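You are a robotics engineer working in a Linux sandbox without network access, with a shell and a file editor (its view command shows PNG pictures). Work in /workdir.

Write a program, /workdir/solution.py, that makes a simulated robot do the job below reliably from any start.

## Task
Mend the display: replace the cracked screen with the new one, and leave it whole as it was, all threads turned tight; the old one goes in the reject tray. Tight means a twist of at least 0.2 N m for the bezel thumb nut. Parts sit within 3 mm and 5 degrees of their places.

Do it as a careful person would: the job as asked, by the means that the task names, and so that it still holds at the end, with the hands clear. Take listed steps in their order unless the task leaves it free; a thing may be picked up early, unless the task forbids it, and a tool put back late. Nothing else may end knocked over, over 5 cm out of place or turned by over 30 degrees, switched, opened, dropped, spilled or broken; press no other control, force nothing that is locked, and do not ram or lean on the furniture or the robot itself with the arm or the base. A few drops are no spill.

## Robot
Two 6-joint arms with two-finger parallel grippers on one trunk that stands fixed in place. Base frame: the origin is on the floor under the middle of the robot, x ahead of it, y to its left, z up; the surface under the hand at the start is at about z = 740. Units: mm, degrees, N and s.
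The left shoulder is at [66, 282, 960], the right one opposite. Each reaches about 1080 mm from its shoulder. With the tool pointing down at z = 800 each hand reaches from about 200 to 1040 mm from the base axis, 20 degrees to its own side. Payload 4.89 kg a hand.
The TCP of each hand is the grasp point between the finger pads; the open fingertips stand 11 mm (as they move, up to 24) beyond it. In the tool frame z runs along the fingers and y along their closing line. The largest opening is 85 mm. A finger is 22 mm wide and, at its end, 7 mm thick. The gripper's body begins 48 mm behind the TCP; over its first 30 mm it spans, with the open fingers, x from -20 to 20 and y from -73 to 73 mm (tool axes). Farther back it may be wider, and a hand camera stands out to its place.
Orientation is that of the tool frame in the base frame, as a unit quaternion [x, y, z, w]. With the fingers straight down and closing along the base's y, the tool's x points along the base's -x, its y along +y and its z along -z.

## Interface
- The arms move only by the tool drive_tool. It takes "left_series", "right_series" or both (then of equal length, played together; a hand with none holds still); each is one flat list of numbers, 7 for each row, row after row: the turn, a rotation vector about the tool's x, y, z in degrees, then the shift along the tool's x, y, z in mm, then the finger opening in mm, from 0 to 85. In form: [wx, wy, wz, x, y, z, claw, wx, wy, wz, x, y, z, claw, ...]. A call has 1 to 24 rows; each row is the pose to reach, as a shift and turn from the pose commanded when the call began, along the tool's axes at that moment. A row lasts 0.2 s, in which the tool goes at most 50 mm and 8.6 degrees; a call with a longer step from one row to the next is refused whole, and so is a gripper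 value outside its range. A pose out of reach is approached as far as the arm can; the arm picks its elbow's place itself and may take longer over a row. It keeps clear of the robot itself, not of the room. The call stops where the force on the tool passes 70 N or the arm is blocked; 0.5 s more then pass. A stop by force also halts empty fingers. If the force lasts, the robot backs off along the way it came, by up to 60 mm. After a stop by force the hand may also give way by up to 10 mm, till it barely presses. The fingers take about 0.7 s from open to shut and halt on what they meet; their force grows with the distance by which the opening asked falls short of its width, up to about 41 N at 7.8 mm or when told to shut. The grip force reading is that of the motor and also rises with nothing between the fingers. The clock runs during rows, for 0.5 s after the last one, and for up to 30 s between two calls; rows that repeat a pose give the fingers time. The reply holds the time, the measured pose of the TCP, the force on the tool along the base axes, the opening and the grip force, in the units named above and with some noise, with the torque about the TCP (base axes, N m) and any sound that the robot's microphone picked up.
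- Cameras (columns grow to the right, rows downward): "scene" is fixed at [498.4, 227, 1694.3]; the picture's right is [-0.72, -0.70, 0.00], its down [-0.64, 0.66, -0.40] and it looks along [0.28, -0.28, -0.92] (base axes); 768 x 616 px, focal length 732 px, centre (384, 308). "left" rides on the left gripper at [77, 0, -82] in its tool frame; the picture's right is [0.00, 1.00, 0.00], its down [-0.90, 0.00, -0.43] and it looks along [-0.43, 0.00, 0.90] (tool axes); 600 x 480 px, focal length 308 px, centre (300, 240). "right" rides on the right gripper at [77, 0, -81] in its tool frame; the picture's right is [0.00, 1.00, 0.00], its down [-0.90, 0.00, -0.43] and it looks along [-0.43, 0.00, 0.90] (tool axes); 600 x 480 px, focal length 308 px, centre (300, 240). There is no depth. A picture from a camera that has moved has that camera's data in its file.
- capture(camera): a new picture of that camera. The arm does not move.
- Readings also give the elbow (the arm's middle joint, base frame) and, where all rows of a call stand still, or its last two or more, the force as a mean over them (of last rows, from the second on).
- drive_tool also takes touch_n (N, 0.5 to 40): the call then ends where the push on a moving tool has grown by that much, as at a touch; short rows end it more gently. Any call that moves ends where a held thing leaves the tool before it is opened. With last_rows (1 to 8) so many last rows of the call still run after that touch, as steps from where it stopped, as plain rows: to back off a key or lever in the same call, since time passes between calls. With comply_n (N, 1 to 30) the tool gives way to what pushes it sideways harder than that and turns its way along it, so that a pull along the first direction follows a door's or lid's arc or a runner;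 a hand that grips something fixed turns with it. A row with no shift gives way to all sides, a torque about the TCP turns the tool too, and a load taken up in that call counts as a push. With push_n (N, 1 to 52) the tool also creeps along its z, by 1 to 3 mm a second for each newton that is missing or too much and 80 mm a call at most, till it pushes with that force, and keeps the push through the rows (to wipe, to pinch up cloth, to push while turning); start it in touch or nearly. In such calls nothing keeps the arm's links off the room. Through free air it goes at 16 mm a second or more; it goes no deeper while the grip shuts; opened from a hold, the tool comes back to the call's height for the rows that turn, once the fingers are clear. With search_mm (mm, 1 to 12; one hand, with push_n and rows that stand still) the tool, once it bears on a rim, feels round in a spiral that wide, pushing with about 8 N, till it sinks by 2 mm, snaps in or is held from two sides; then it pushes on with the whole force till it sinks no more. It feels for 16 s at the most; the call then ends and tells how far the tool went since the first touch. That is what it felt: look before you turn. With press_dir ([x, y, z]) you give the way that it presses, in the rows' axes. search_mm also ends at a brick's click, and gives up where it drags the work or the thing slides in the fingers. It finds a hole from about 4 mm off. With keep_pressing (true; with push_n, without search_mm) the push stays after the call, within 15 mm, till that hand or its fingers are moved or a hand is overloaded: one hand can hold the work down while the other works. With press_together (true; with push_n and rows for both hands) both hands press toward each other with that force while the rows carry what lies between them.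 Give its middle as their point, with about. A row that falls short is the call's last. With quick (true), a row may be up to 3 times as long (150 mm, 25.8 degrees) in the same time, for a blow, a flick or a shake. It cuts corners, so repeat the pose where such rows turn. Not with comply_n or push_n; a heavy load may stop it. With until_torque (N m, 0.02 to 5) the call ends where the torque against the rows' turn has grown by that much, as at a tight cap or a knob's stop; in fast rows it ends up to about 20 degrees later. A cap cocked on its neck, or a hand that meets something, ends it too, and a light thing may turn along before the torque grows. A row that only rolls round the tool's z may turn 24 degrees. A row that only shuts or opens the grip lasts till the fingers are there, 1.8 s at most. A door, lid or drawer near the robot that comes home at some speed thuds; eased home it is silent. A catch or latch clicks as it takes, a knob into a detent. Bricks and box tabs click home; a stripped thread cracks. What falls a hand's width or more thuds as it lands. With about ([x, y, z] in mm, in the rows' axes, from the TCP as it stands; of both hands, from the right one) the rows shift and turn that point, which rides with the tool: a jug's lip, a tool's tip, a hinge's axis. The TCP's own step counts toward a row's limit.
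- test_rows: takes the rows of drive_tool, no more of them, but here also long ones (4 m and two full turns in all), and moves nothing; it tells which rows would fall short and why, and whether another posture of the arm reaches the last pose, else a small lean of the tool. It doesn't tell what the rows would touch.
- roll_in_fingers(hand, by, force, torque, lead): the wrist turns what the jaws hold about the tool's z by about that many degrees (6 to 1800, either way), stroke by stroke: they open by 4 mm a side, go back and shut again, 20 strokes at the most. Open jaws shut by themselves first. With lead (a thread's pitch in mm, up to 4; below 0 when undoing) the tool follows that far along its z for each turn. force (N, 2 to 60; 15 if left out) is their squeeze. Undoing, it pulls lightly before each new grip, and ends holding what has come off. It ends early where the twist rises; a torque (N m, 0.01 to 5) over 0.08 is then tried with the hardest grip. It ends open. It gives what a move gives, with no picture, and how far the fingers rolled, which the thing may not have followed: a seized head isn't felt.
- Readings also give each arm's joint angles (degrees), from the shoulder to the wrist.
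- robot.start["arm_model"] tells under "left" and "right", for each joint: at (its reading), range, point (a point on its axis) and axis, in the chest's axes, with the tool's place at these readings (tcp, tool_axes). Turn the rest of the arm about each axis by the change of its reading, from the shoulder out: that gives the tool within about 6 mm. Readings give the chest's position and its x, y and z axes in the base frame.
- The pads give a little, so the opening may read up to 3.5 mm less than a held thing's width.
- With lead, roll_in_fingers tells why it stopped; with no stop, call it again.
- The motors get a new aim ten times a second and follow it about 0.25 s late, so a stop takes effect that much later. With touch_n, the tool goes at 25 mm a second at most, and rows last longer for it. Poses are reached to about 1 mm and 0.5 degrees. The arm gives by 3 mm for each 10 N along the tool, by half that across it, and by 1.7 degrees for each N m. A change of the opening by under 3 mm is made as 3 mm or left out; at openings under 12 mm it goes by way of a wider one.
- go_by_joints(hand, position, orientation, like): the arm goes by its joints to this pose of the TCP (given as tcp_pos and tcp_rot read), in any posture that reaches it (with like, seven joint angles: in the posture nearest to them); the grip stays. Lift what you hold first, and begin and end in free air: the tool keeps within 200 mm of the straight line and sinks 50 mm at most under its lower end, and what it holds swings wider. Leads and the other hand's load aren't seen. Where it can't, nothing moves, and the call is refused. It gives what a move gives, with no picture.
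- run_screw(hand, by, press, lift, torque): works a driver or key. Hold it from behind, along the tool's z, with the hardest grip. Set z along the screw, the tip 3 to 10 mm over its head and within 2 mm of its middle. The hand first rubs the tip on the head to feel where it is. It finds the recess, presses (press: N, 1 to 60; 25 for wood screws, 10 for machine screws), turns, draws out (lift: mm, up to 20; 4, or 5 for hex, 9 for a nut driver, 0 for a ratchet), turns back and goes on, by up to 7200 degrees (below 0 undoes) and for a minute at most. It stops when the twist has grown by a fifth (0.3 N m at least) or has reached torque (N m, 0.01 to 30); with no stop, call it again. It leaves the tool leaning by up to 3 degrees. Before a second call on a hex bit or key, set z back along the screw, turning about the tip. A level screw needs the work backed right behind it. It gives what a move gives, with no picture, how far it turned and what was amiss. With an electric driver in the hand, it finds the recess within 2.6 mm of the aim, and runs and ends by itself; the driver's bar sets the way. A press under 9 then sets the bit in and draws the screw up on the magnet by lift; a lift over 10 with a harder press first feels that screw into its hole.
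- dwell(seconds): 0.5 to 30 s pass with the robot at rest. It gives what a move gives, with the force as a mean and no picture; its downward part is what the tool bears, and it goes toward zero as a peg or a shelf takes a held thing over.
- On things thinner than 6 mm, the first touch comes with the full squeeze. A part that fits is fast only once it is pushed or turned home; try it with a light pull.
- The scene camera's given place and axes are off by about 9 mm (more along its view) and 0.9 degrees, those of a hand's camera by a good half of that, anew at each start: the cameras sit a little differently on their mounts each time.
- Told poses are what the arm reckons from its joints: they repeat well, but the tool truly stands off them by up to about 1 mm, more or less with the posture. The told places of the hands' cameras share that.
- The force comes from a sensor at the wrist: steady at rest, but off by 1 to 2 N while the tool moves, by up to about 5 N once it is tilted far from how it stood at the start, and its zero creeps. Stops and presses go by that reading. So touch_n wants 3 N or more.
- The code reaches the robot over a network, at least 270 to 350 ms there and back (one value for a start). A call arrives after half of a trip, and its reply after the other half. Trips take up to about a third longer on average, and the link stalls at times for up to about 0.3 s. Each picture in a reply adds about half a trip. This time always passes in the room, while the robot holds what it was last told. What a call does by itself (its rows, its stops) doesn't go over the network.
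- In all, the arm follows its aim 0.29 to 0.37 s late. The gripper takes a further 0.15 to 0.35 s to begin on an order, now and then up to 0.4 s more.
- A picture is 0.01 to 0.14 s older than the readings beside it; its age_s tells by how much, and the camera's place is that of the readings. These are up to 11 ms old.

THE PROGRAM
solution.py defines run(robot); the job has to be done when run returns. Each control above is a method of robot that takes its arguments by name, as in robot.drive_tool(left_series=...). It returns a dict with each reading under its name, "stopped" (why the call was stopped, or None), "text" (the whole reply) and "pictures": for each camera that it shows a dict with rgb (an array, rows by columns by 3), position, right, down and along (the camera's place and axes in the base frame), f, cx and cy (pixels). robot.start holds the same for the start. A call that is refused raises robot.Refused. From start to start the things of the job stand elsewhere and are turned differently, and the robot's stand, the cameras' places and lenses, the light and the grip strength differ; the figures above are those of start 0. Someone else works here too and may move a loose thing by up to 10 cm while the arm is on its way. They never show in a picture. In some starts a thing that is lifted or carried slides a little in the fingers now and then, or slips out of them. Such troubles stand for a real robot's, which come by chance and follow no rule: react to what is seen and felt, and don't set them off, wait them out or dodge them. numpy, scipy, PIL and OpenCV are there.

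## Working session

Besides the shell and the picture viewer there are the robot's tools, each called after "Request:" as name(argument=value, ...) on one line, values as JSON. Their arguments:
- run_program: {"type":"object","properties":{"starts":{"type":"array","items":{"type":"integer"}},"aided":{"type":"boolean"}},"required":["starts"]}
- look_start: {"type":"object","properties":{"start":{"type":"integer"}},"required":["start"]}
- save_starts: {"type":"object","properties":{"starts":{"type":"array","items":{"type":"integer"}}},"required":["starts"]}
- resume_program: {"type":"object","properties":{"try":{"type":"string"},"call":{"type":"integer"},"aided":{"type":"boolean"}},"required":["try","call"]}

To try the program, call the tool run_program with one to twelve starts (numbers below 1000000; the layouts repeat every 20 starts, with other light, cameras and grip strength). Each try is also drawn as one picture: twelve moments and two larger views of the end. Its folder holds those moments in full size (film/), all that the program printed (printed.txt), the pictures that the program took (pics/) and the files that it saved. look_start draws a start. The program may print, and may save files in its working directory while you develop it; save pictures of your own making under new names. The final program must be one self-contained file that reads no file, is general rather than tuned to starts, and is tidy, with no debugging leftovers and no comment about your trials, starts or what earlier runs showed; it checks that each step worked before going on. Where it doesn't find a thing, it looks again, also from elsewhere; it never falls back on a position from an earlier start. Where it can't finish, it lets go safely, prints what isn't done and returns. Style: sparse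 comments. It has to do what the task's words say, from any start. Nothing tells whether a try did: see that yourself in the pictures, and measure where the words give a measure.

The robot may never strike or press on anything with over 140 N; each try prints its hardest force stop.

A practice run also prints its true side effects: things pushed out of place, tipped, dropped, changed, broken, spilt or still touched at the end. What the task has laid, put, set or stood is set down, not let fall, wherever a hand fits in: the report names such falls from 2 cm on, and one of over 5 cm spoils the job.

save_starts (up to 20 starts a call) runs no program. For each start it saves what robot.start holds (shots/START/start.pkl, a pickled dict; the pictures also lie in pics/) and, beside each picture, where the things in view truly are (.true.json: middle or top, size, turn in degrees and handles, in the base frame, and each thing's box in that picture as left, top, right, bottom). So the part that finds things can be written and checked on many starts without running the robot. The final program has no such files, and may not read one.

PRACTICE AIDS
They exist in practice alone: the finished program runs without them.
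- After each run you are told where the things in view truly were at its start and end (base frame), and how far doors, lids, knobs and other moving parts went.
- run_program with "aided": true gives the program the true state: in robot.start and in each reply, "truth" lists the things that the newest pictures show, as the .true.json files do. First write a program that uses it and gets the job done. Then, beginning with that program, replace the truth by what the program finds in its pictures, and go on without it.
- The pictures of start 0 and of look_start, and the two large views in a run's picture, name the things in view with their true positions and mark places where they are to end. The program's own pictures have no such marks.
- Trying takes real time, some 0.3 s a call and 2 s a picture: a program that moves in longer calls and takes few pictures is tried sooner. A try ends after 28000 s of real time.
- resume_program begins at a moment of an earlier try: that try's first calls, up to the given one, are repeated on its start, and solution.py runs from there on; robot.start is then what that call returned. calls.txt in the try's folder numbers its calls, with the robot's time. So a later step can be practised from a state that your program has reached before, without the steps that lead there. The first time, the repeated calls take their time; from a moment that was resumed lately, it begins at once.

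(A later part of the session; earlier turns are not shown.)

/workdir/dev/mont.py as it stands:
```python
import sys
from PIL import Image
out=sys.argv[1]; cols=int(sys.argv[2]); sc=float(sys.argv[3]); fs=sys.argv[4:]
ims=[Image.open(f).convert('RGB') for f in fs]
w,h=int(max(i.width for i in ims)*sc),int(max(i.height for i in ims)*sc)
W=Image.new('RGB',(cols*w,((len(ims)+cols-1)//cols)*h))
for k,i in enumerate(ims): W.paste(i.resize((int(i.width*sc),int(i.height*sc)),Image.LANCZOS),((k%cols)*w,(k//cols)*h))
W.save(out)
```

```bash
cd /workdir; cat dev/arm.py; cat dev/build.py; cat dev/debug.py
```

```text
# ---------------------------------------------------------------- arms

SHORT = "it fell short"


class Arm:
    """One arm: the pose it was last told (aim), its readings, its camera and what it holds."""

    def __init__(self, robot, name):
        self.robot, self.name, self.side = robot, name, 1 if name == "left" else -1
        self.outward = 180 - 90 * self.side
        self.root = np.add(robot.start["chest position"], robot.start["arm_model"][name]["point"][0])
        self.read(robot.start)
        self.aim, self.claw = self.pose, min(self.opening, 85.0)
        self.mount = self.pose.inv() * camera_pose(robot.start["pictures"][name])
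        self.fix = np.zeros(6)
        self.site = self.load = self.grip = None

    def read(self, reply):
        position, rotation, force, moment, self.opening, joints = (
            reply[f"{self.name}_{key}"]
            for key in ("tcp_pos", "tcp_rot", "wrist_force", "moment", "opening", "joint angles"))
        self.pose = Pose(position, Rot.from_quat(rotation))
        self.force, self.moment = np.array(reply.get(f"{self.name}_mean force", force)), np.array(moment)
        self.mid_heading = 180 - self.side * joints[0]
        self.heading = self.mid_heading + self.side * joints[6]
        self.stopped = reply["stopped"]

    def spare_reach(self, p):
        """How much farther out the hanging hand could go at this point."""
        limit = np.hypot(np.sqrt(817 ** 2 - (p[2] + 242 - self.root[2]) ** 2) + 100, 133)
        return limit - np.linalg.norm((p - self.root)[:2])

    def within_reach(self, p):
        inward = (self.root - p) * [1, 1, 0]
        return p + inward / np.linalg.norm(inward) * max(0.0, 12 - self.spare_reach(p))

    def play(self, poses, turns=None, **options):
        """Run poses as rows, and keep track of the aim where the call stops early."""
        steps = [self.aim.inv() * pose for pose in poses]
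        turns = turns or [step.R.as_rotvec(degrees=True) for step in steps]
        series = [float(v) for step, turn in zip(steps, turns) for v in (*turn, *step.p, self.claw)]
        self.read(self.robot.drive_tool(**{f"{self.name}_series": series}, **options))
        start, self.aim = self.aim, poses[-1]
        if self.stopped:
            way = self.aim.p - start.p
            share = np.clip((self.pose.p - start.p) @ way / max(way @ way, 1e-6), 0, 1)
            turn = Rot.from_euler("z", wrap(self.pose.yaw - self.aim.yaw) * (abs(turns[-1][2]) > 5), degrees=True)
            self.aim = Pose(start.p + share * way, turn * self.aim.R)
        if np.linalg.norm(self.aim.p - self.pose.p) > 5 or abs(wrap(self.aim.yaw - self.pose.yaw)) > 3:
            self.aim, self.stopped = self.pose, self.stopped or SHORT
        if self.load and self.opening < self.load.kind.width - 6:
            self.lose()

    def lose(self):
        part, self.load = self.load, None
        part.pose = flat(self.aim.at(self.grip.p), (self.aim * self.grip).yaw)
        raise Retry(f"the {part.name} slipped out of the fingers")

    def move(self, goal, claw=None, step=35.0, touch=None):
        """Go straight to a pose, the wrist turning within its range. Returns whether it touched."""
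        self.claw = self.claw if claw is None else claw
        start = self.aim
        heading = self.heading + wrap(start.yaw - self.heading)
        turn = wrap(goal.yaw - heading)
        if abs(heading + turn - self.mid_heading) > 172 and abs(turn) > 10:
            turn -= 360 * np.sign(turn)
        leans = [(hanging(p.p, p.yaw).inv() * p).R.as_rotvec(degrees=True) for p in (start, goal)]
        way = goal.p - start.p
        rows = int(max(np.linalg.norm(way) / step, (abs(turn) + np.linalg.norm(leans[1] - leans[0])) / 8)) + 1
        path = [hanging(start.p + way * t, heading + turn * t).nudged([0, 0, 0, *(leans[0] * (1 - t) + leans[1] * t)])
                for t in np.arange(1, rows + 1) / rows]
        path += [] if touch else path[-1:] * 2
        for first in range(0, len(path), 20):
            self.play(path[first:first + 20], **({"touch_n": touch} if touch else {}))
            if self.stopped and touch and self.stopped != SHORT:
                return True
            if self.stopped:
                raise Retry(f"the {self.name} arm was stopped: {self.stopped}")
        if not touch and np.linalg.norm(way) > 10:
            drift = self.aim.inv() * self.pose
            self.aim = self.aim.nudged(0.2 * np.r_[drift.p, drift.R.as_rotvec(degrees=True)])
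        return False

    def lift(self, height, step=35.0):
        self.move(self.aim.raised(height), step=step)

    def feel(self):
        """The force on the hand at rest."""
        self.play([self.aim] * 3)
        return self.force

    def set_claw(self, opening):
        self.claw = opening
        self.play([self.aim])

    def roll(self, angle, step, climb, **options):
        """Turn the hand about its own axis, counter-clockwise from above, while it climbs."""
        rows = int(np.ceil(abs(angle) / step))
        turns = [np.array([0.0, 0.0, -angle * i / rows]) for i in range(1, rows + 1)]
        self.play([self.aim.nudged([0, 0, climb * t[2] / angle, *t]) for t in turns], turns, **options)

    def wind_to(self, heading, climb=0.0):
        angle = heading - self.heading - wrap(self.aim.yaw - self.heading)
        if abs(angle) > 0.5:
            self.roll(angle, 23.5, climb)

    def look(self):
        """A new picture. The camera's place is counted from the TCP's reading, so that both share their errors."""
        picture = self.robot.capture(camera=self.name)["pictures"][self.name]
        self.pose = Pose(self.pose.p, camera_pose(picture).R * self.mount.R.inv())
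        view = View(picture, self.pose * self.mount, self.fix)
        view.hide_gripper(self.pose, self.opening)
        return view

    def travel(self, p, heading, claw=None, clear=CLEAR):
        """Go to a point, with the fingertips above all work on the way."""
        goal = hanging(self.within_reach(np.array(p, float)), heading)
        z = self.site.p[2] + clear + 24
        if apart(goal, self.aim) > 3 or abs(wrap(heading - self.aim.yaw)) > 3:
            if self.aim.p[2] < z - 2:
                self.move(self.aim.at_height(z))
            if goal.p[2] < z - 2:
                self.move(goal.at_height(z), claw)
        self.move(goal, claw)

    def loosen(self):
        """Open fingers that are shut on anything but the load."""
        if not self.load and self.claw == 0:
            self.set_claw(min(85.0, self.opening + 12))

    def release(self):
        part, self.load = self.load, None
        part.pose = self.pose * self.grip
        self.set_claw(part.kind.width + 12)
        self.lift(part.kind.bite + 8, step=8)
"""build.py final | debug [state.pkl [stop_step]] [extra=file]"""
import sys,pickle,numpy as np,re
src=''.join(open(f'/workdir/dev/{n}.py').read() for n in ('vision','arm','job'))
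args=[a for a in sys.argv[1:] if '=' not in a]; opts=dict(a.split('=') for a in sys.argv[1:] if '=' in a)
if args[0]=='final':
    src=''.join(l for l in src.splitlines(True) if '# DEBUG' not in l)
else:
    res=None; stop=None
    if len(args)>1:
        d=pickle.load(open(args[1],'rb')); n=int(re.search(r'start(\d+)',args[1]).group(1))%20
        st=pickle.load(open(f'/workdir/shots/{n}/start.pkl','rb')); st.pop('truth',None)
        for p in st['pictures'].values(): p['rgb']=np.zeros((8,8,3),'uint8')
        d['start']=st; res=pickle.dumps(d); print('resume after call',d['call'],'step',d['step'])
        stop=int(args[2]) if len(args)>2 else None
    src+=f'\n_RESUME={res!r}\n_STOP={stop!r}\n'+open('/workdir/dev/debug.py').read()
    if 'extra' in opts: src+=open(opts['extra']).read()
open('/workdir/solution.py','w').write(src)
compile(src,'s','exec')


# ================================================================ development add-on
import time as _time, traceback as _tb, pickle as _pk, os as _os
from PIL import Image as _Image
np.set_printoptions(suppress=True, precision=2, linewidth=200)
_S = dict(clock=0, call=0, truth=[], n=0, ims=[], t0=_time.time())
_LOG = open('log.txt', 'w')
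def log(*a):
    print(f"[{_S['call']} {_S['clock']:.0f}s]", *a, file=_LOG, flush=True)
def sp(p):
    if p is None: return 'None'
    return f'[{p.p[0]:.1f} {p.p[1]:.1f} {p.p[2]:.1f}] yaw {p.yaw:.2f} tilt {p.tilt:.2f}' + (f' sup {p.support:.2f}' if hasattr(p, 'support') else '')
def _draw(pose, text):
    view = pose.view; pts, seen, good, kind = pose.dbg
    im = (255 * (np.clip(view.rgb, 0, 255) / 255) ** 0.7) + (1 - view.clear[..., None]) * [30, 0, 30]
    im = im.clip(0, 255).astype('uint8')
    for u, s, g in zip(view.project(pose.at(pts)), seen, good):
        if s: cv2.circle(im, tuple(u.round().astype(int).tolist()), 0, (255, 255, 0) if g else (255, 0, 0), -1)
    cv2.putText(im, text, (2, 14), 0, 0.5, (255, 255, 255))
    _S['n'] += 1
    _Image.fromarray(im).save(f"fit_{_S['call']:04d}_{_S['n']:03d}.jpg", quality=90)
class _Robot:
    def __init__(s, r): s.r, s.start, s.Refused = r, r.start, r.Refused
    def __getattr__(s, name):
        def call(**k):
            rep = getattr(s.r, name)(**k)
            _S['call'] += 1; _S['clock'] = rep.get('clock', _S['clock'])
            if rep.get('truth'): _S['truth'] = rep['truth']
            extra = [l for l in rep['text'].split('\n') if not l.startswith(('left_', 'right_', 'chest', 'clock', 'stopped', 'left joints allow', 'right joints allow'))] if name != 'capture' else []
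            if extra: log('   TEXT', ' | '.join(extra)[:300])
            return rep
        return call
_TN = {'bezel': 'display bezel', 'display': 'display bezel', 'window': 'display window', 'screen': 'screen', 'nut': 'bezel thumb nut', 'tray': 'reject tray', 'housing': 'display housing', 'empty housing': 'display housing'}
def _truth(kind, pose):
    c = [t for t in _S['truth'] if _TN.get(kind.name, '?') in t['name'] and 'centre' in t]
    if not c: return ''
    t = min(c, key=lambda t: np.linalg.norm(np.array(t['centre']) - pose.p))
    return f" TRUE {t['centre']} yaw {t['yaw']} tilt {t.get('tilt')} z {t.get('foot_top_z')}"
def _wrap(owner, name, after=None, before=None):
    f = owner[name] if isinstance(owner, dict) else getattr(owner, name)
    def g(*a, **k):
        if before: before(*a, **k)
        r = f(*a, **k)
        if after: after(r, *a, **k)
        return r
    if isinstance(owner, dict): owner[name] = g
    else: setattr(owner, name, g)
_bf = best_fit
def best_fit(view, kind, guesses, *a, **k):
    used = []
    def gen():
        for g in guesses: used.append(g); yield g
    r = _bf(view, kind, gen(), *a, **k)
    log('  spot', kind.name, f'#{len(used)}', sp(r), _truth(kind, r or used[0]), '' if r else 'near ' + sp(used[0]))
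    _draw(r or fit(view, kind, used[0]), f"{_S['call']} {kind.name} {sp(r)}")
    return r
_wrap(globals(), 'levelled', lambda r, f, kind, *a, **k: kind.slack is FREE and log('  level', kind.name, sp(r) if r is not f else 'NOT LEVEL'))
_wrap(globals(), 'calibrate', lambda r, *a: log('  calib', r[0], sp(r[1]), round(r[2], 2)))
def _played(r, a, poses, turns=None, **k):
    log('   ', a.name[0], len(poses), k or '', 'claw', a.claw, 'tcp', a.pose.p, 'err', a.pose.p - a.aim.p, f'h {a.heading:.1f} tilt {a.pose.tilt:.1f}', 'F', a.force, 'M', a.moment, 'open', a.opening, (a.stopped or '')[:110])
_wrap(Arm, 'play', _played)
_wrap(Arm, 'lose', None, lambda a: log('  LOST', a.pose.p, a.opening, a.stopped))
_wrap(Job, 'lower', lambda r, *a, **k: log('  lowered: above by', round(r, 2)))
_wrap(Job, 'check_grip', lambda r, s, arm: log('  grip', arm.grip.p, (arm.grip.R * FLIP.inv()).as_rotvec(degrees=True)))
def _step(s, arm, step):
    log('STEP', arm.name, getattr(step, '__name__', ''))
    st = {k: v for k, v in s.__dict__.items() if k != 'robot'}
    _save(s)
_wrap(Job, 'attempt', None, _step)
def _plain(o):
    if isinstance(o, Pose): return ('pose', o.p, o.R.as_quat())
    if isinstance(o, Part): return ('part', o.name)
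    return o
def _parts(s): return [*s.nuts.values(), s.bezel, s.window, s.old, s.new, s.tray, s.rails]
def _save(s):
    _S['step'] = _S.get('step', -1) + 1
    d = dict(call=_S['call'], step=_S['step'], parts={p.name: _plain(p.pose) for p in _parts(s)},
             arms={a.name: {k: _plain(getattr(a, k)) for k in ('aim', 'claw', 'mount', 'fix', 'site', 'load', 'grip')} for a in (s.left, s.right)})
    _pk.dump(d, open(f"state_{_S['step']:02d}.pkl", 'wb')); log('STATE', _S['step'])
def _restore(s, d):
    un = lambda o: o if not isinstance(o, tuple) else Pose(o[1], Rot.from_quat(o[2])) if o[0] == 'pose' else [p for p in _parts(s) if p.name == o[1]][0]
    for p in _parts(s): p.pose = un(d['parts'][p.name])
    for a in (s.left, s.right):
        for k, v in d['arms'][a.name].items(): setattr(a, k, un(v))
    _S['step'] = d['step'] - 1; _S['call'] = d['call']
    all_steps = s.steps()
    s.steps = lambda: all_steps[d['step']:_STOP]
_oldinit = Retry.__init__
def _retry(self, *a): _oldinit(self, *a); log('RETRY', *a)
Retry.__init__ = _retry
_run = run
def run(robot):
    r = _Robot(robot)
    if _RESUME:
        d = _pk.loads(_RESUME)
        pics = dict(robot.start.get('pictures', {}))
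        r.start = dict(d['start'], **{k: v for k, v in robot.start.items() if k.startswith(('left_', 'right_', 'stopped'))})
        _wrap(Job, '__init__', lambda _, s, rob: _restore(s, d))
    try:
        _run(r)
    except Exception:
        _tb.print_exc(); log(_tb.format_exc())
    print('sim', _S['clock'], 'real', round(_time.time() - _S['t0']), 'calls', _S['call'])
```

```bash
cd /workdir; cat dev/job.py
```

```text
# ---------------------------------------------------------------- the job

class Part:
    """A loose part and where it was last known to be."""

    def __init__(self, name, kind, seat, pose=None, cracked=None):
        self.name, self.kind, self.seat, self.pose, self.cracked = name, kind, seat, pose, cracked
        self.misses = 0


def on_board(arm, ahead, left, up):
    """A level pose along the display, counted from the board under the display's middle."""
    return flat(arm.site.at([ahead, left, up]), arm.site.yaw + 90)


class Job:
    def __init__(self, robot):
        self.robot = robot
        self.left, self.right = Arm(robot, "left"), Arm(robot, "right")
        self.nuts = {arm: Part(f"{arm.name} nut", NUT, NUT_TOP) for arm in (self.left, self.right)}
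        self.bezel = Part("bezel", BEZEL, BEZEL_TOP)
        self.window = Part("window", WINDOW, WINDOW_TOP)
        self.old = Part("cracked screen", SCREEN, SCREEN_TOP, cracked=True)
        self.new = Part("new screen", SCREEN, SCREEN_TOP, cracked=False)
        self.tray = Part("tray", TRAY, TRAY_RIM)
        self.rails = Part("rails", RAILS, RAIL_TOP)
        self.pocket = None

    def steps(self):
        left, right = self.left, self.right
        return [("find the display with the left hand", left, self.survey),
                ("find the display with the right hand", right, self.survey),
                ("undo the right nut", right, self.undo_nut),
                ("set the right nut aside", right, self.park_nut),
                ("undo the left nut", left, self.undo_nut),
                ("set the left nut aside", left, self.park_nut),
                ("take the bezel off", left, lambda arm: self.park(arm, self.bezel, 35)),
                ("take the window out", left, lambda arm: self.park(arm, self.window, -48)),
                ("put the cracked screen in the tray", right, self.reject),
                ("put the new screen in", right, lambda arm: self.refit(arm, self.new, EMPTY_HOUSING)),
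                ("put the window back", left, lambda arm: self.refit(arm, self.window, HOUSING)),
                ("put the bezel back", left, lambda arm: self.refit(arm, self.bezel, HOUSING)),
                ("put the left nut on", left, self.start_nut),
                ("tighten the left nut", left, self.tighten),
                ("put the right nut on", right, self.start_nut),
                ("tighten the right nut", right, self.tighten)]

    # ---- finding things

    def rough_display(self, arm):
        """Yield likely places of the display: from the first pictures, then from new ones."""
        if self.left.site:
            yield on_board(self.left, 0, 0, BEZEL_TOP)
        middle = flat((750, 0, BOARD_Z + BEZEL_TOP), 90)
        views = {name: View(picture) for name, picture in self.robot.start["pictures"].items()}
        for hand in (self.left, self.right):
            views[hand.name].hide_gripper(views[hand.name].told * hand.mount.inv(), 85)
        found = [candidates(view, DISPLAY, middle, 300, 45, 1)[0] for view in views.values()]
        yield from (pose for score, pose in sorted(found, key=lambda c: -c[0]) if score > 0.35)
        for x, y in ((750, 50), (650, 200), (850, 200), (650, -50)):
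            arm.move(hanging(arm.within_reach(np.array([x, y * arm.side, BOARD_Z + 280])), 180), 85)
            yield candidates(arm.look(), DISPLAY, middle, 300, 90, 1)[0][1].facing(90)

    def survey(self, arm):
        """Find the display, and true up the hand's camera on it from several sides and by touch."""
        for rough in self.rough_display(arm):
            arm.move(hanging(arm.within_reach(rough.p + UP * 130), arm.outward), 85)
            display = spot(arm.look(), DISPLAY, rough, 70, 20)
            if display:
                break
        else:
            raise Failed("the display is not to be seen")
        fits = [display]
        for turn, ahead, out, height in ((180, 0, 0, 75), (90, 35, -50, 85), (90, 35, 60, 85), (0, 0, 65, 110),
                                         (0, -55, 10, 90), (0, 0, 0, 70)):
            p = display.p + [ahead, out * arm.side, height]
            arm.move(hanging(arm.within_reach(p), arm.outward + turn * arm.side))
            fits.append(spot(arm.look(), DISPLAY, display, 25, 6))
        fits = [found for found in fits if found and found.tilt < 3]
        if len(fits) < 6:
            raise Retry("the display does not show clearly")
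        arm.fix, display, _ = calibrate(fits, flat(display.p, display.yaw))
        nut = hanging(display.at([arm.side * STUD, 0, NUT_TOP - BEZEL_TOP + tip(0)]), arm.outward)
        arm.move(nut.at_height(arm.aim.p[2] + 10), 0)
        arm.move(nut.raised(14))
        if not arm.move(nut.raised(-14), step=2, touch=4):
            raise Retry("the fingers did not feel the nut")
        arm.lift(-1)
        board = arm.pose.p[2] - tip(0) - NUT_TOP
        arm.lift(15)
        arm.fix, display, misfit = calibrate(fits, display.at_height(board + BEZEL_TOP))
        if misfit > 0.6:
            raise Retry("the pictures of the display do not agree")
        arm.site = flat(display.at_height(board).p, display.yaw - 90)
        if arm is self.left:
            for part in (self.bezel, self.window, self.old):
                part.pose = on_board(arm, 0, 0, part.seat)
            self.new.pose = on_board(arm, -60, -260, RAIL_TOP + SCREEN.height)
            self.tray.pose = on_board(arm, 70, -250, TRAY_RIM)
            self.rails.pose = flat(arm.site.at([50, 250, RAIL_TOP]), arm.site.yaw)

    def look_at(self, arm, p, height=55, heading=None):
        arm.travel(p + UP * height, heading or arm.outward, None if arm.load else 85)
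        return arm.look()

    def view_display(self, arm):
        return self.look_at(arm, arm.site.at([0, 8 * arm.side, 0]), CLEAR + 24)

    def find(self, arm, part):
        """Look for a part where it was last seen and then round about, and measure it from close by."""
        kind, board, last = part.kind, arm.site.p[2], part.pose
        rests = [0] if kind in (TRAY, RAILS, NUT) else [0, RAIL_TOP, TRAY_FLOOR]
        heights = [board + rest + kind.height for rest in rests]

        def plausible(pose):
            if part.cracked is not None and (crack_share(pose.view, pose) > 0.025) != part.cracked:
                return False
            return pose.tilt < 25 and -6 < pose.p[2] - heights[0] < (10 if kind.round else 45)

        def search(view, near, radius, turn):
            return spot(view, kind, near, radius, turn, [heights[0], heights[0] + 10, heights[0] + 22] if kind.slack is FREE else None, plausible)

        def close_look(pose):
            heading = arm.outward if kind is RAILS else self.heading(arm, part, pose)
            aside = flat(pose.p, heading).at([-45 if kind.round else 0, 0, 0])
            return self.look_at(arm, aside, max(board + CLEAR + 24 - pose.p[2], 60) + 50 * (kind in (TRAY, RAILS)), heading)

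        found = search(close_look(last), last, 20, 12)
        for dx, dy in ((0, 0), (-70, 80), (70, 80), (70, -80), (-70, -80), (0, -160), (0, 160)):
            if found:
                break
            p = last.at_height(heights[0]).p + [dx, dy, 0]
            rough = search(self.look_at(arm, p, 170), flat(p, last.yaw), 150, 90)
            found = rough and search(close_look(rough), rough, 20, 12)
        if not found:
            raise Failed(f"the {part.name} is not to be seen")
        seated = apart(found, arm.site) < 4
        part.pose = levelled(found, kind, [board + part.seat] if seated else heights)
        return part.pose

    @staticmethod
    def heading(arm, part, pose):
        if part.kind.round:
            return arm.outward
        heading = pose.facing(arm.outward).yaw
        return heading if 40 < heading < 320 else (heading + 180) % 360

    # ---- handling things

    def take(self, arm, part):
        if arm.load is part:
            return
        kind = part.kind
        found = self.find(arm, part)
        heading = self.heading(arm, part, found)
        found = flat(found.p, heading) if kind.round else found.facing(heading)
        goal = found * Pose([self.grip_place(arm, part, found), 0, tip(kind.width) - kind.bite], FLIP)
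        part.misses += 1
        above = goal.shifted(z=-kind.bite - 8)
        arm.travel(above.p, heading, kind.width + 14)
        arm.move(above) if found.tilt > 1 else None
        if arm.move(goal, step=3, touch=5):
            raise Retry(f"the fingers met something beside the {part.name}")
        for _ in range(3):
            if abs(goal.p[2] - arm.pose.p[2]) > 0.5:
                arm.lift(0.7 * (goal.p[2] - arm.pose.p[2]))
        empty = arm.feel()
        arm.set_claw(0)
        if not -3.5 < arm.opening - kind.width < 1.6:
            raise Retry(f"the fingers missed the {part.name}")
        if np.hypot(*(arm.force - empty)[:2]) > 1.5:
            arm.move(Pose(arm.pose.p, arm.aim.R).at_height(arm.aim.p[2]))
        start = arm.aim
        arm.load, arm.grip = part, Pose((arm.pose.inv() * found).p * [1, 0, 1], FLIP)
        arm.lift(8, step=2.5)
        if arm.feel()[2] < empty[2] - 2.2:
            arm.move(start, step=2.5, touch=5)
            arm.load = None
            raise Retry(f"something came along with the {part.name}")
        part.misses = 0

    @staticmethod
    def grip_place(arm, part, found):
        """Where along its length to take a part: elsewhere after a miss, and so that its seat is in reach."""
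        if part.kind.round:
            return 0.0
        if part.misses:
            uphill = 1 if found.R.apply([1, 0, 0])[2] >= 0 else -1
            return uphill * (0, 26, -26, 42, -42)[part.misses % 5]
        return next((d for d in range(0, 28, 2) if arm.spare_reach(arm.site.at([0, d * arm.side, 90])) > 12), 28)

    def check_grip(self, arm):
        """Measure how the part lies in the fingers."""
        view, kind = arm.look(), arm.load.kind
        expected = arm.pose * arm.grip
        pivot = arm.pose.shifted(z=tip(kind.width) - kind.bite / 2)
        slides = [(0, 0), (3, 0), (-3, 0), (6, 0), (-6, 0)] if kind.round else sorted(
            ((x, turn) for x in range(-12, 13, 4) for turn in range(-16, 17, 4)), key=lambda s: np.hypot(*s))
        found = best_fit(view, kind, (pivot.nudged([x, 0, 0, 0, turn, 0]) * pivot.inv() * expected for x, turn in slides))
        if not found:
            raise Retry(f"the {arm.load.name} does not show in the fingers")
        if expected.tilt < 1:
            found = levelled(found, kind, [expected.p[2]], 1.5)
        arm.grip = arm.pose.inv() * found

    def carry(self, arm, target):
        """Bring the held part above its target: lengthwise and over the studs at the display, lower beyond it."""
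        kind, held = arm.load.kind, arm.aim * arm.grip
        way = [held, target]
        if not kind.round and min(apart(pose, arm.site) for pose in way) < 30 < apart(held, target):
            way.insert(1, on_board(arm, 0, arm.side * (115 + kind.length / 2), 0).facing(target.yaw))
        for i, pose in enumerate(way if apart(held, target) > 4 else [target]):
            ahead, left, _ = np.abs(arm.site.inv().at(pose.p))
            near = ahead < 45 + kind.width / 2 and left < 120 + kind.length / 2
            bottom = (STUD_TOP if near else TRAY_RIM) + 8
            z = max(arm.site.p[2] + bottom + kind.height, held.p[2] + 4 if i == 0 else 0)
            arm.move(pose.at_height(z) * arm.grip.inv(), step=20)
            if pose is not held:
                self.check_grip(arm)

    def approach(self, arm, pose):
        if arm.move(pose * arm.grip.inv(), step=4, touch=4):
            arm.lift(5)
            raise Retry(f"something is in the way of the {arm.load.name}")

    def lower(self, arm, target, below=4.0):
        """Lower the held part till it bears. Returns how far above the target it is then."""
        goal = target * arm.grip.inv()
        if not arm.move(goal.raised(-below), step=1.2, touch=3.5):
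            raise Retry(f"the {arm.load.name} found nothing to rest on")
        return arm.pose.p[2] - goal.p[2]

    def set_down(self, arm, target):
        target = target.facing(arm.outward)
        self.carry(arm, target)
        self.approach(arm, target.raised(5))
        if self.lower(arm, target, 8) > 4:
            raise Retry(f"something is in the way of the {arm.load.name}")
        arm.release()

    def insert(self, arm, target, rim):
        """Lower the held part into its seat, which begins rim above the target, feeling round for it."""
        target = target.facing(arm.outward)
        self.carry(arm, target)
        self.approach(arm, target.raised(rim + 4))
        for x, y in SEARCH:
            arm.move(arm.aim)
            self.check_grip(arm)
            shifted = target.shifted(x, y)
            arm.move(shifted.raised(rim + 2.5) * arm.grip.inv())
            if self.lower(arm, shifted) < min(rim / 2, 3):
                return
            arm.lift(3)
        raise Retry(f"the {arm.load.name} does not go in")

    # ---- taking apart

    def undo_nut(self, arm):
        part = self.nuts[arm]
        found = spot(self.view_display(arm), NUT, on_board(arm, 0, arm.side * STUD, NUT_TOP), 6, 0)
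        if not found:
            raise Retry(f"the {part.name} does not show")
        arm.travel(found.p + UP * (tip(NUT.width) + 8), arm.outward, NUT_GAP)
        if arm.move(arm.aim.raised(-8 - NUT.bite), step=3, touch=5):
            raise Retry(f"the fingers met something beside the {part.name}")
        empty = arm.feel()[2]
        for stroke in range(1, 13):
            self.regrip_nut(arm, -STROKE / 2)
            arm.roll(STROKE, 23.6, PITCH * STROKE / 360 * (stroke <= 7))
            if stroke * STROKE > THREAD * 360 and self.nut_lifts_off(arm, empty):
                arm.load, arm.grip = part, Pose([0, 0, tip(NUT.width) - NUT.bite], FLIP)
                return
        raise Failed(f"the {part.name} does not come off")

    def regrip_nut(self, arm, angle):
        if arm.claw != NUT_GAP:
            arm.set_claw(NUT_GAP)
        arm.wind_to(arm.mid_heading + angle)
        arm.set_claw(0)
        if abs(arm.opening - NUT.width) > 3.5:
            raise Retry("the fingers missed the nut")

    def nut_lifts_off(self, arm, empty):
        """Lift the nut off its stud, unless the display's weight hangs on it."""
        start = arm.aim
        for height in (3.5, PILOT + 3):
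            arm.move(start.raised(height), step=1.5)
            if arm.feel()[2] < empty - 1.7:
                arm.move(start, step=1.5)
                return False
        return True

    def park_nut(self, arm):
        self.take(arm, self.nuts[arm])
        self.set_down(arm, on_board(arm, -80, STUD * arm.side, NUT.height))

    def park(self, arm, part, ahead):
        if not arm.load:
            self.find(arm, self.rails)
        self.take(arm, part)
        rails = self.rails.pose.facing(0)
        self.set_down(arm, flat(rails.at([ahead, 0, part.kind.height]), rails.yaw + 90))

    def reject(self, arm):
        if not arm.load:
            self.find(arm, self.tray)
        self.take(arm, self.old)
        self.set_down(arm, self.tray.pose.raised(TRAY_FLOOR + SCREEN.height - TRAY_RIM))

    # ---- putting together

    def measure_pocket(self, arm, kind):
        near = on_board(arm, 0, 0, PCB_TOP)
        found = best_fit(self.view_display(arm), kind, [near.shifted(x, y) for x, y in ((0, 0), (2, 0), (-2, 0))])
        if not found:
            raise Retry("the housing does not show clearly")
        return found

    def refit(self, arm, part, housing):
        if not arm.load:
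            self.pocket = self.measure_pocket(arm, housing)
        target = self.pocket.raised(part.seat - PCB_TOP)
        self.take(arm, part)
        self.insert(arm, target, 16 if part is self.bezel else CRADLE_TOP - part.seat + part.kind.height)
        arm.release()
        found = spot(self.view_display(arm), part.kind, target, 10, 6)
        if not found or found.tilt > 1.8 or abs(found.p[2] - target.p[2]) > 2 or apart(found, target) > 2.5:
            raise Retry(f"the {part.name} does not lie in its seat")

    def start_nut(self, arm):
        if not arm.load:
            near = on_board(arm, 0, arm.side * STUD, STUD_TOP)
            found = spot(self.view_display(arm), STUD_END, near, 5, 0)
            if not found:
                raise Retry("the stud does not show")
            self.pocket = found
        self.take(arm, self.nuts[arm])
        self.insert(arm, flat(self.pocket.p + UP * (NUT.height - PILOT), arm.outward), PILOT)
        arm.load = None

    def tighten(self, arm):
        seated = arm.site.p[2] + NUT_TOP - NUT.bite + tip(NUT.width)
        turned = 0.0
        while turned < (THREAD + 3) * 360:
            self.regrip_nut(arm, STROKE / 2)
            fast = turned + STROKE < (THREAD - 0.8) * 360
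            for angle in [STROKE] if fast else [STROKE / 4] * 4:
                start = arm.heading
                sink = min(PITCH * angle / 360, arm.aim.p[2] - seated + 0.5)
                arm.roll(-angle, 23.6 if fast else 3.5, -sink, until_torque=0.15 if fast else TIGHT)
                turned += start - arm.heading
                if arm.stopped:
                    arm.set_claw(NUT_GAP)
                    arm.lift(NUT.bite + 8)
                    return
        raise Retry("the nut does not get tight")

    # ---- running

    def retire(self, arm):
        if arm.site:
            arm.travel(arm.site.at([-170, 330 * arm.side, 200]), 180, 85)

    def attempt(self, arm, step):
        for tries_left in range(5, -1, -1):
            try:
                return step(arm)
            except Retry as why:
                print(f"Trying again: {why}." if tries_left else f"Giving up: {why}.")
                if not tries_left:
                    raise Failed(str(why))
                arm.loosen()

    def let_go(self, arm):
        if arm.load:
            arm.move(arm.aim.raised(-70), step=2, touch=3.5)
            arm.release()
        arm.loosen()


def run(robot):
    job = Job(robot)
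    steps = job.steps()
    busy = None
    try:
        while steps:
            name, arm, step = steps[0]
            if busy and busy is not arm:
                job.retire(busy)
            busy = arm
            job.attempt(arm, step)
            steps.pop(0)
    except (Failed, Retry, robot.Refused) as why:
        print(f"Stopped: {why}. Not done: {'; '.join(name for name, _, _ in steps)}.")
        job.let_go(busy)
    job.retire(busy)
    if not steps:
        print("The display is mended.")
```

```bash
cd /workdir; cat dev/brief.sh dev/calls.sh; ls runs/010_start14 | head -80; dev/brief.sh runs/010_start14 170 | grep -n -E "STEP|RETRY|LOST|lowered|grip" | head -120
```

```text
#!/bin/bash
# brief.sh run_dir : log without plain moves
grep -v "^\[[0-9]* [0-9]*s\]     [lr] \|STATE" $1/log.txt | cut -c1-${2:-150}
#!/bin/bash
# calls.sh run_dir from to
awk -v a=$2 -v b=$3 '{n=substr($1,2)+0; if (n>=a && n<=b) print}' $1/log.txt | sed 's/  */ /g' | cut -c1-${4:-200}
calls.txt
film
film.png
fit_0002_001.jpg
fit_0005_002.jpg
fit_0007_003.jpg
fit_0009_004.jpg
fit_0011_005.jpg
fit_0013_006.jpg
fit_0015_007.jpg
fit_0023_008.jpg
fit_0026_009.jpg
fit_0028_010.jpg
fit_0030_011.jpg
fit_0032_012.jpg
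fit_0034_013.jpg
fit_0036_014.jpg
fit_0043_015.jpg
fit_0080_016.jpg
fit_0088_017.jpg
fit_0126_018.jpg
fit_0133_019.jpg
fit_0135_020.jpg
fit_0144_021.jpg
fit_0146_022.jpg
fit_0153_023.jpg
fit_0155_024.jpg
fit_0164_025.jpg
fit_0166_026.jpg
fit_0174_027.jpg
fit_0176_028.jpg
fit_0186_029.jpg
fit_0188_030.jpg
fit_0195_031.jpg
fit_0197_032.jpg
fit_0207_033.jpg
fit_0209_034.jpg
fit_0211_035.jpg
fit_0213_036.jpg
fit_0216_037.jpg
fit_0218_038.jpg
fit_0220_039.jpg
fit_0222_040.jpg
fit_0225_041.jpg
log.txt
pics
printed.txt
solution.py
state_00.pkl
state_01.pkl
state_02.pkl
state_03.pkl
state_04.pkl
state_05.pkl
state_06.pkl
state_07.pkl
state_08.pkl
state_09.pkl
1:[0 0s] STEP left survey
11:[21 48s] STEP right survey
21:[41 104s] STEP right undo_nut
23:[77 196s] STEP right park_nut
25:[80 202s]   grip [-1.08  0.04  9.53] [ 0.  0. -0.]
26:[82 207s]   lowered: above by 0.68
27:[86 217s] STEP left undo_nut
29:[122 309s] STEP left park_nut
31:[126 320s]   grip [-0.12  0.07  9.53] [0. 0. 0.]
32:[128 325s]   lowered: above by 0.68
33:[130 328s] STEP left <lambda>
39:[144 355s]   grip [ 0.23 -0.09 10.82] [ 0.26 -0.07  0.1 ]
42:[146 358s]   grip [ 0.28 -0.07 10.82] [ 0.16 -0.29  0.06]
43:[148 364s]   lowered: above by 0.19
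44:[150 367s] STEP left <lambda>
50:[164 391s]   grip [ 0.03 -0.13 17.92] [0.05 0.08 0.1 ]
53:[166 394s]   grip [ 0.08 -0.19 17.91] [0.05 0.1  0.09]
54:[168 399s]   lowered: above by 0.2
55:[172 409s] STEP right reject
61:[186 435s]   grip [-26.25   0.1   16.21] [ 0.38 -0.1   0.17]
64:[188 455s]   grip [-25.95   0.11  16.22] [ 0.45 -0.09  0.13]
65:[190 476s]   lowered: above by -0.14
66:[192 479s] STEP right <lambda>
72:[207 506s]   grip [-26.58   0.06  16.13] [0.02 0.1  0.26]
74:[209 525s] RETRY the new screen does not show in the fingers
76:[211 544s] RETRY the new screen does not show in the fingers
79:[213 563s]   grip [-26.46   0.03  16.13] [ 0.02 -0.01  0.15]
81:[216 581s] RETRY the new screen does not show in the fingers
83:[218 600s] RETRY the new screen does not show in the fingers
85:[220 618s] RETRY the new screen does not show in the fingers
88:[222 637s]   grip [-26.3    0.05  16.13] [0.02 0.   0.08]
90:[225 658s] RETRY the new screen does not show in the fingers
```

View /workdir/start0/pics/000_scene.png

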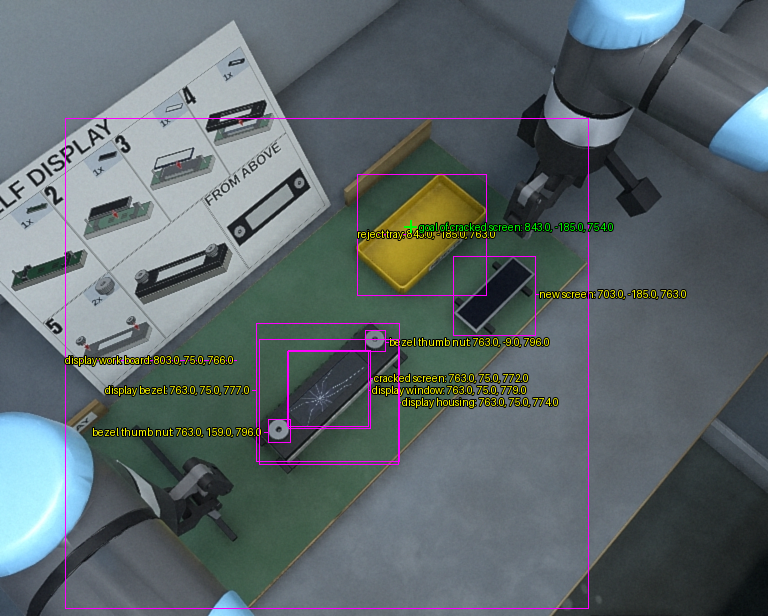

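```bash
cd /workdir; dev/calls.sh runs/010_start14 205 212 220; python dev/mont.py /tmp/m.png 2 1 runs/010_start14/fit_0207_033.jpg runs/010_start14/fit_0209_034.jpg runs/010_start14/fit_0213_036.jpg runs/010_start14/fit_0216_037.jpg
```

```text
[205 504s] r 3 claw 0 tcp [ 802.3 -261.2 808.3] err [-0.06 0.21 -0.01] h 270.2 tilt 0.1 F [ 0.2 0.58 -0.68] M [-0.11 0.02 -0.02] open 42.0 
[206 506s] r 8 claw 0 tcp [ 863.3 -179.1 830.2] err [ 0.31 0.17 -0.11] h 270.2 tilt 0.1 F [-0.01 -0.04 -0.43] M [ 0.09 -0.06 -0.01] open 42.0 
[207 506s] spot screen #63 [863.2 -152.2 813.9] yaw 269.84 tilt 0.09 sup 0.80 TRUE [864.0, -153.0, 810.0] yaw -90.0 tilt 0 z [806.0, 815.0] 
[207 506s] level screen [863.2 -152.5 814.1] yaw 269.83 tilt 0.00 sup 0.78
[207 506s] grip [-26.58 0.06 16.13] [0.02 0.1 0.26]
[208 525s] r 11 claw 0 tcp [862.8 -3.1 830.1] err [-0.25 -0.46 -0.16] h 270.6 tilt 0.2 F [-0.4 0.22 -0.62] M [ 0.01 -0.06 0. ] open 42.0 
[209 525s] spot screen #63 None TRUE [863.0, 23.0, 810.0] yaw -90.0 tilt 0 z [806.0, 815.0] near [862.5 23.5 814.0] yaw 270.29 tilt 0.09
[209 525s] RETRY the new screen does not show in the fingers
[210 544s] r 3 claw 0 tcp [862.9 -3.2 833.8] err [-0.15 -0.56 -0.42] h 270.6 tilt 0.2 F [-0.59 0.29 -0.77] M [-0.07 -0.06 -0.01] open 42.0 
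[211 544s] spot screen #63 None TRUE [863.0, 23.0, 814.0] yaw -90.0 tilt 0 z [809.0, 819.0] near [862.6 23.4 817.7] yaw 270.29 tilt 0.10
[211 544s] RETRY the new screen does not show in the fingers
[212 563s] r 3 claw 0 tcp [863.2 -3.2 838.1] err [ 0.15 -0.56 -0.12] h 270.6 tilt 0.2 F [-0.17 0.6 -0.44] M [-0.1 0. -0.02] open 42.0 
```

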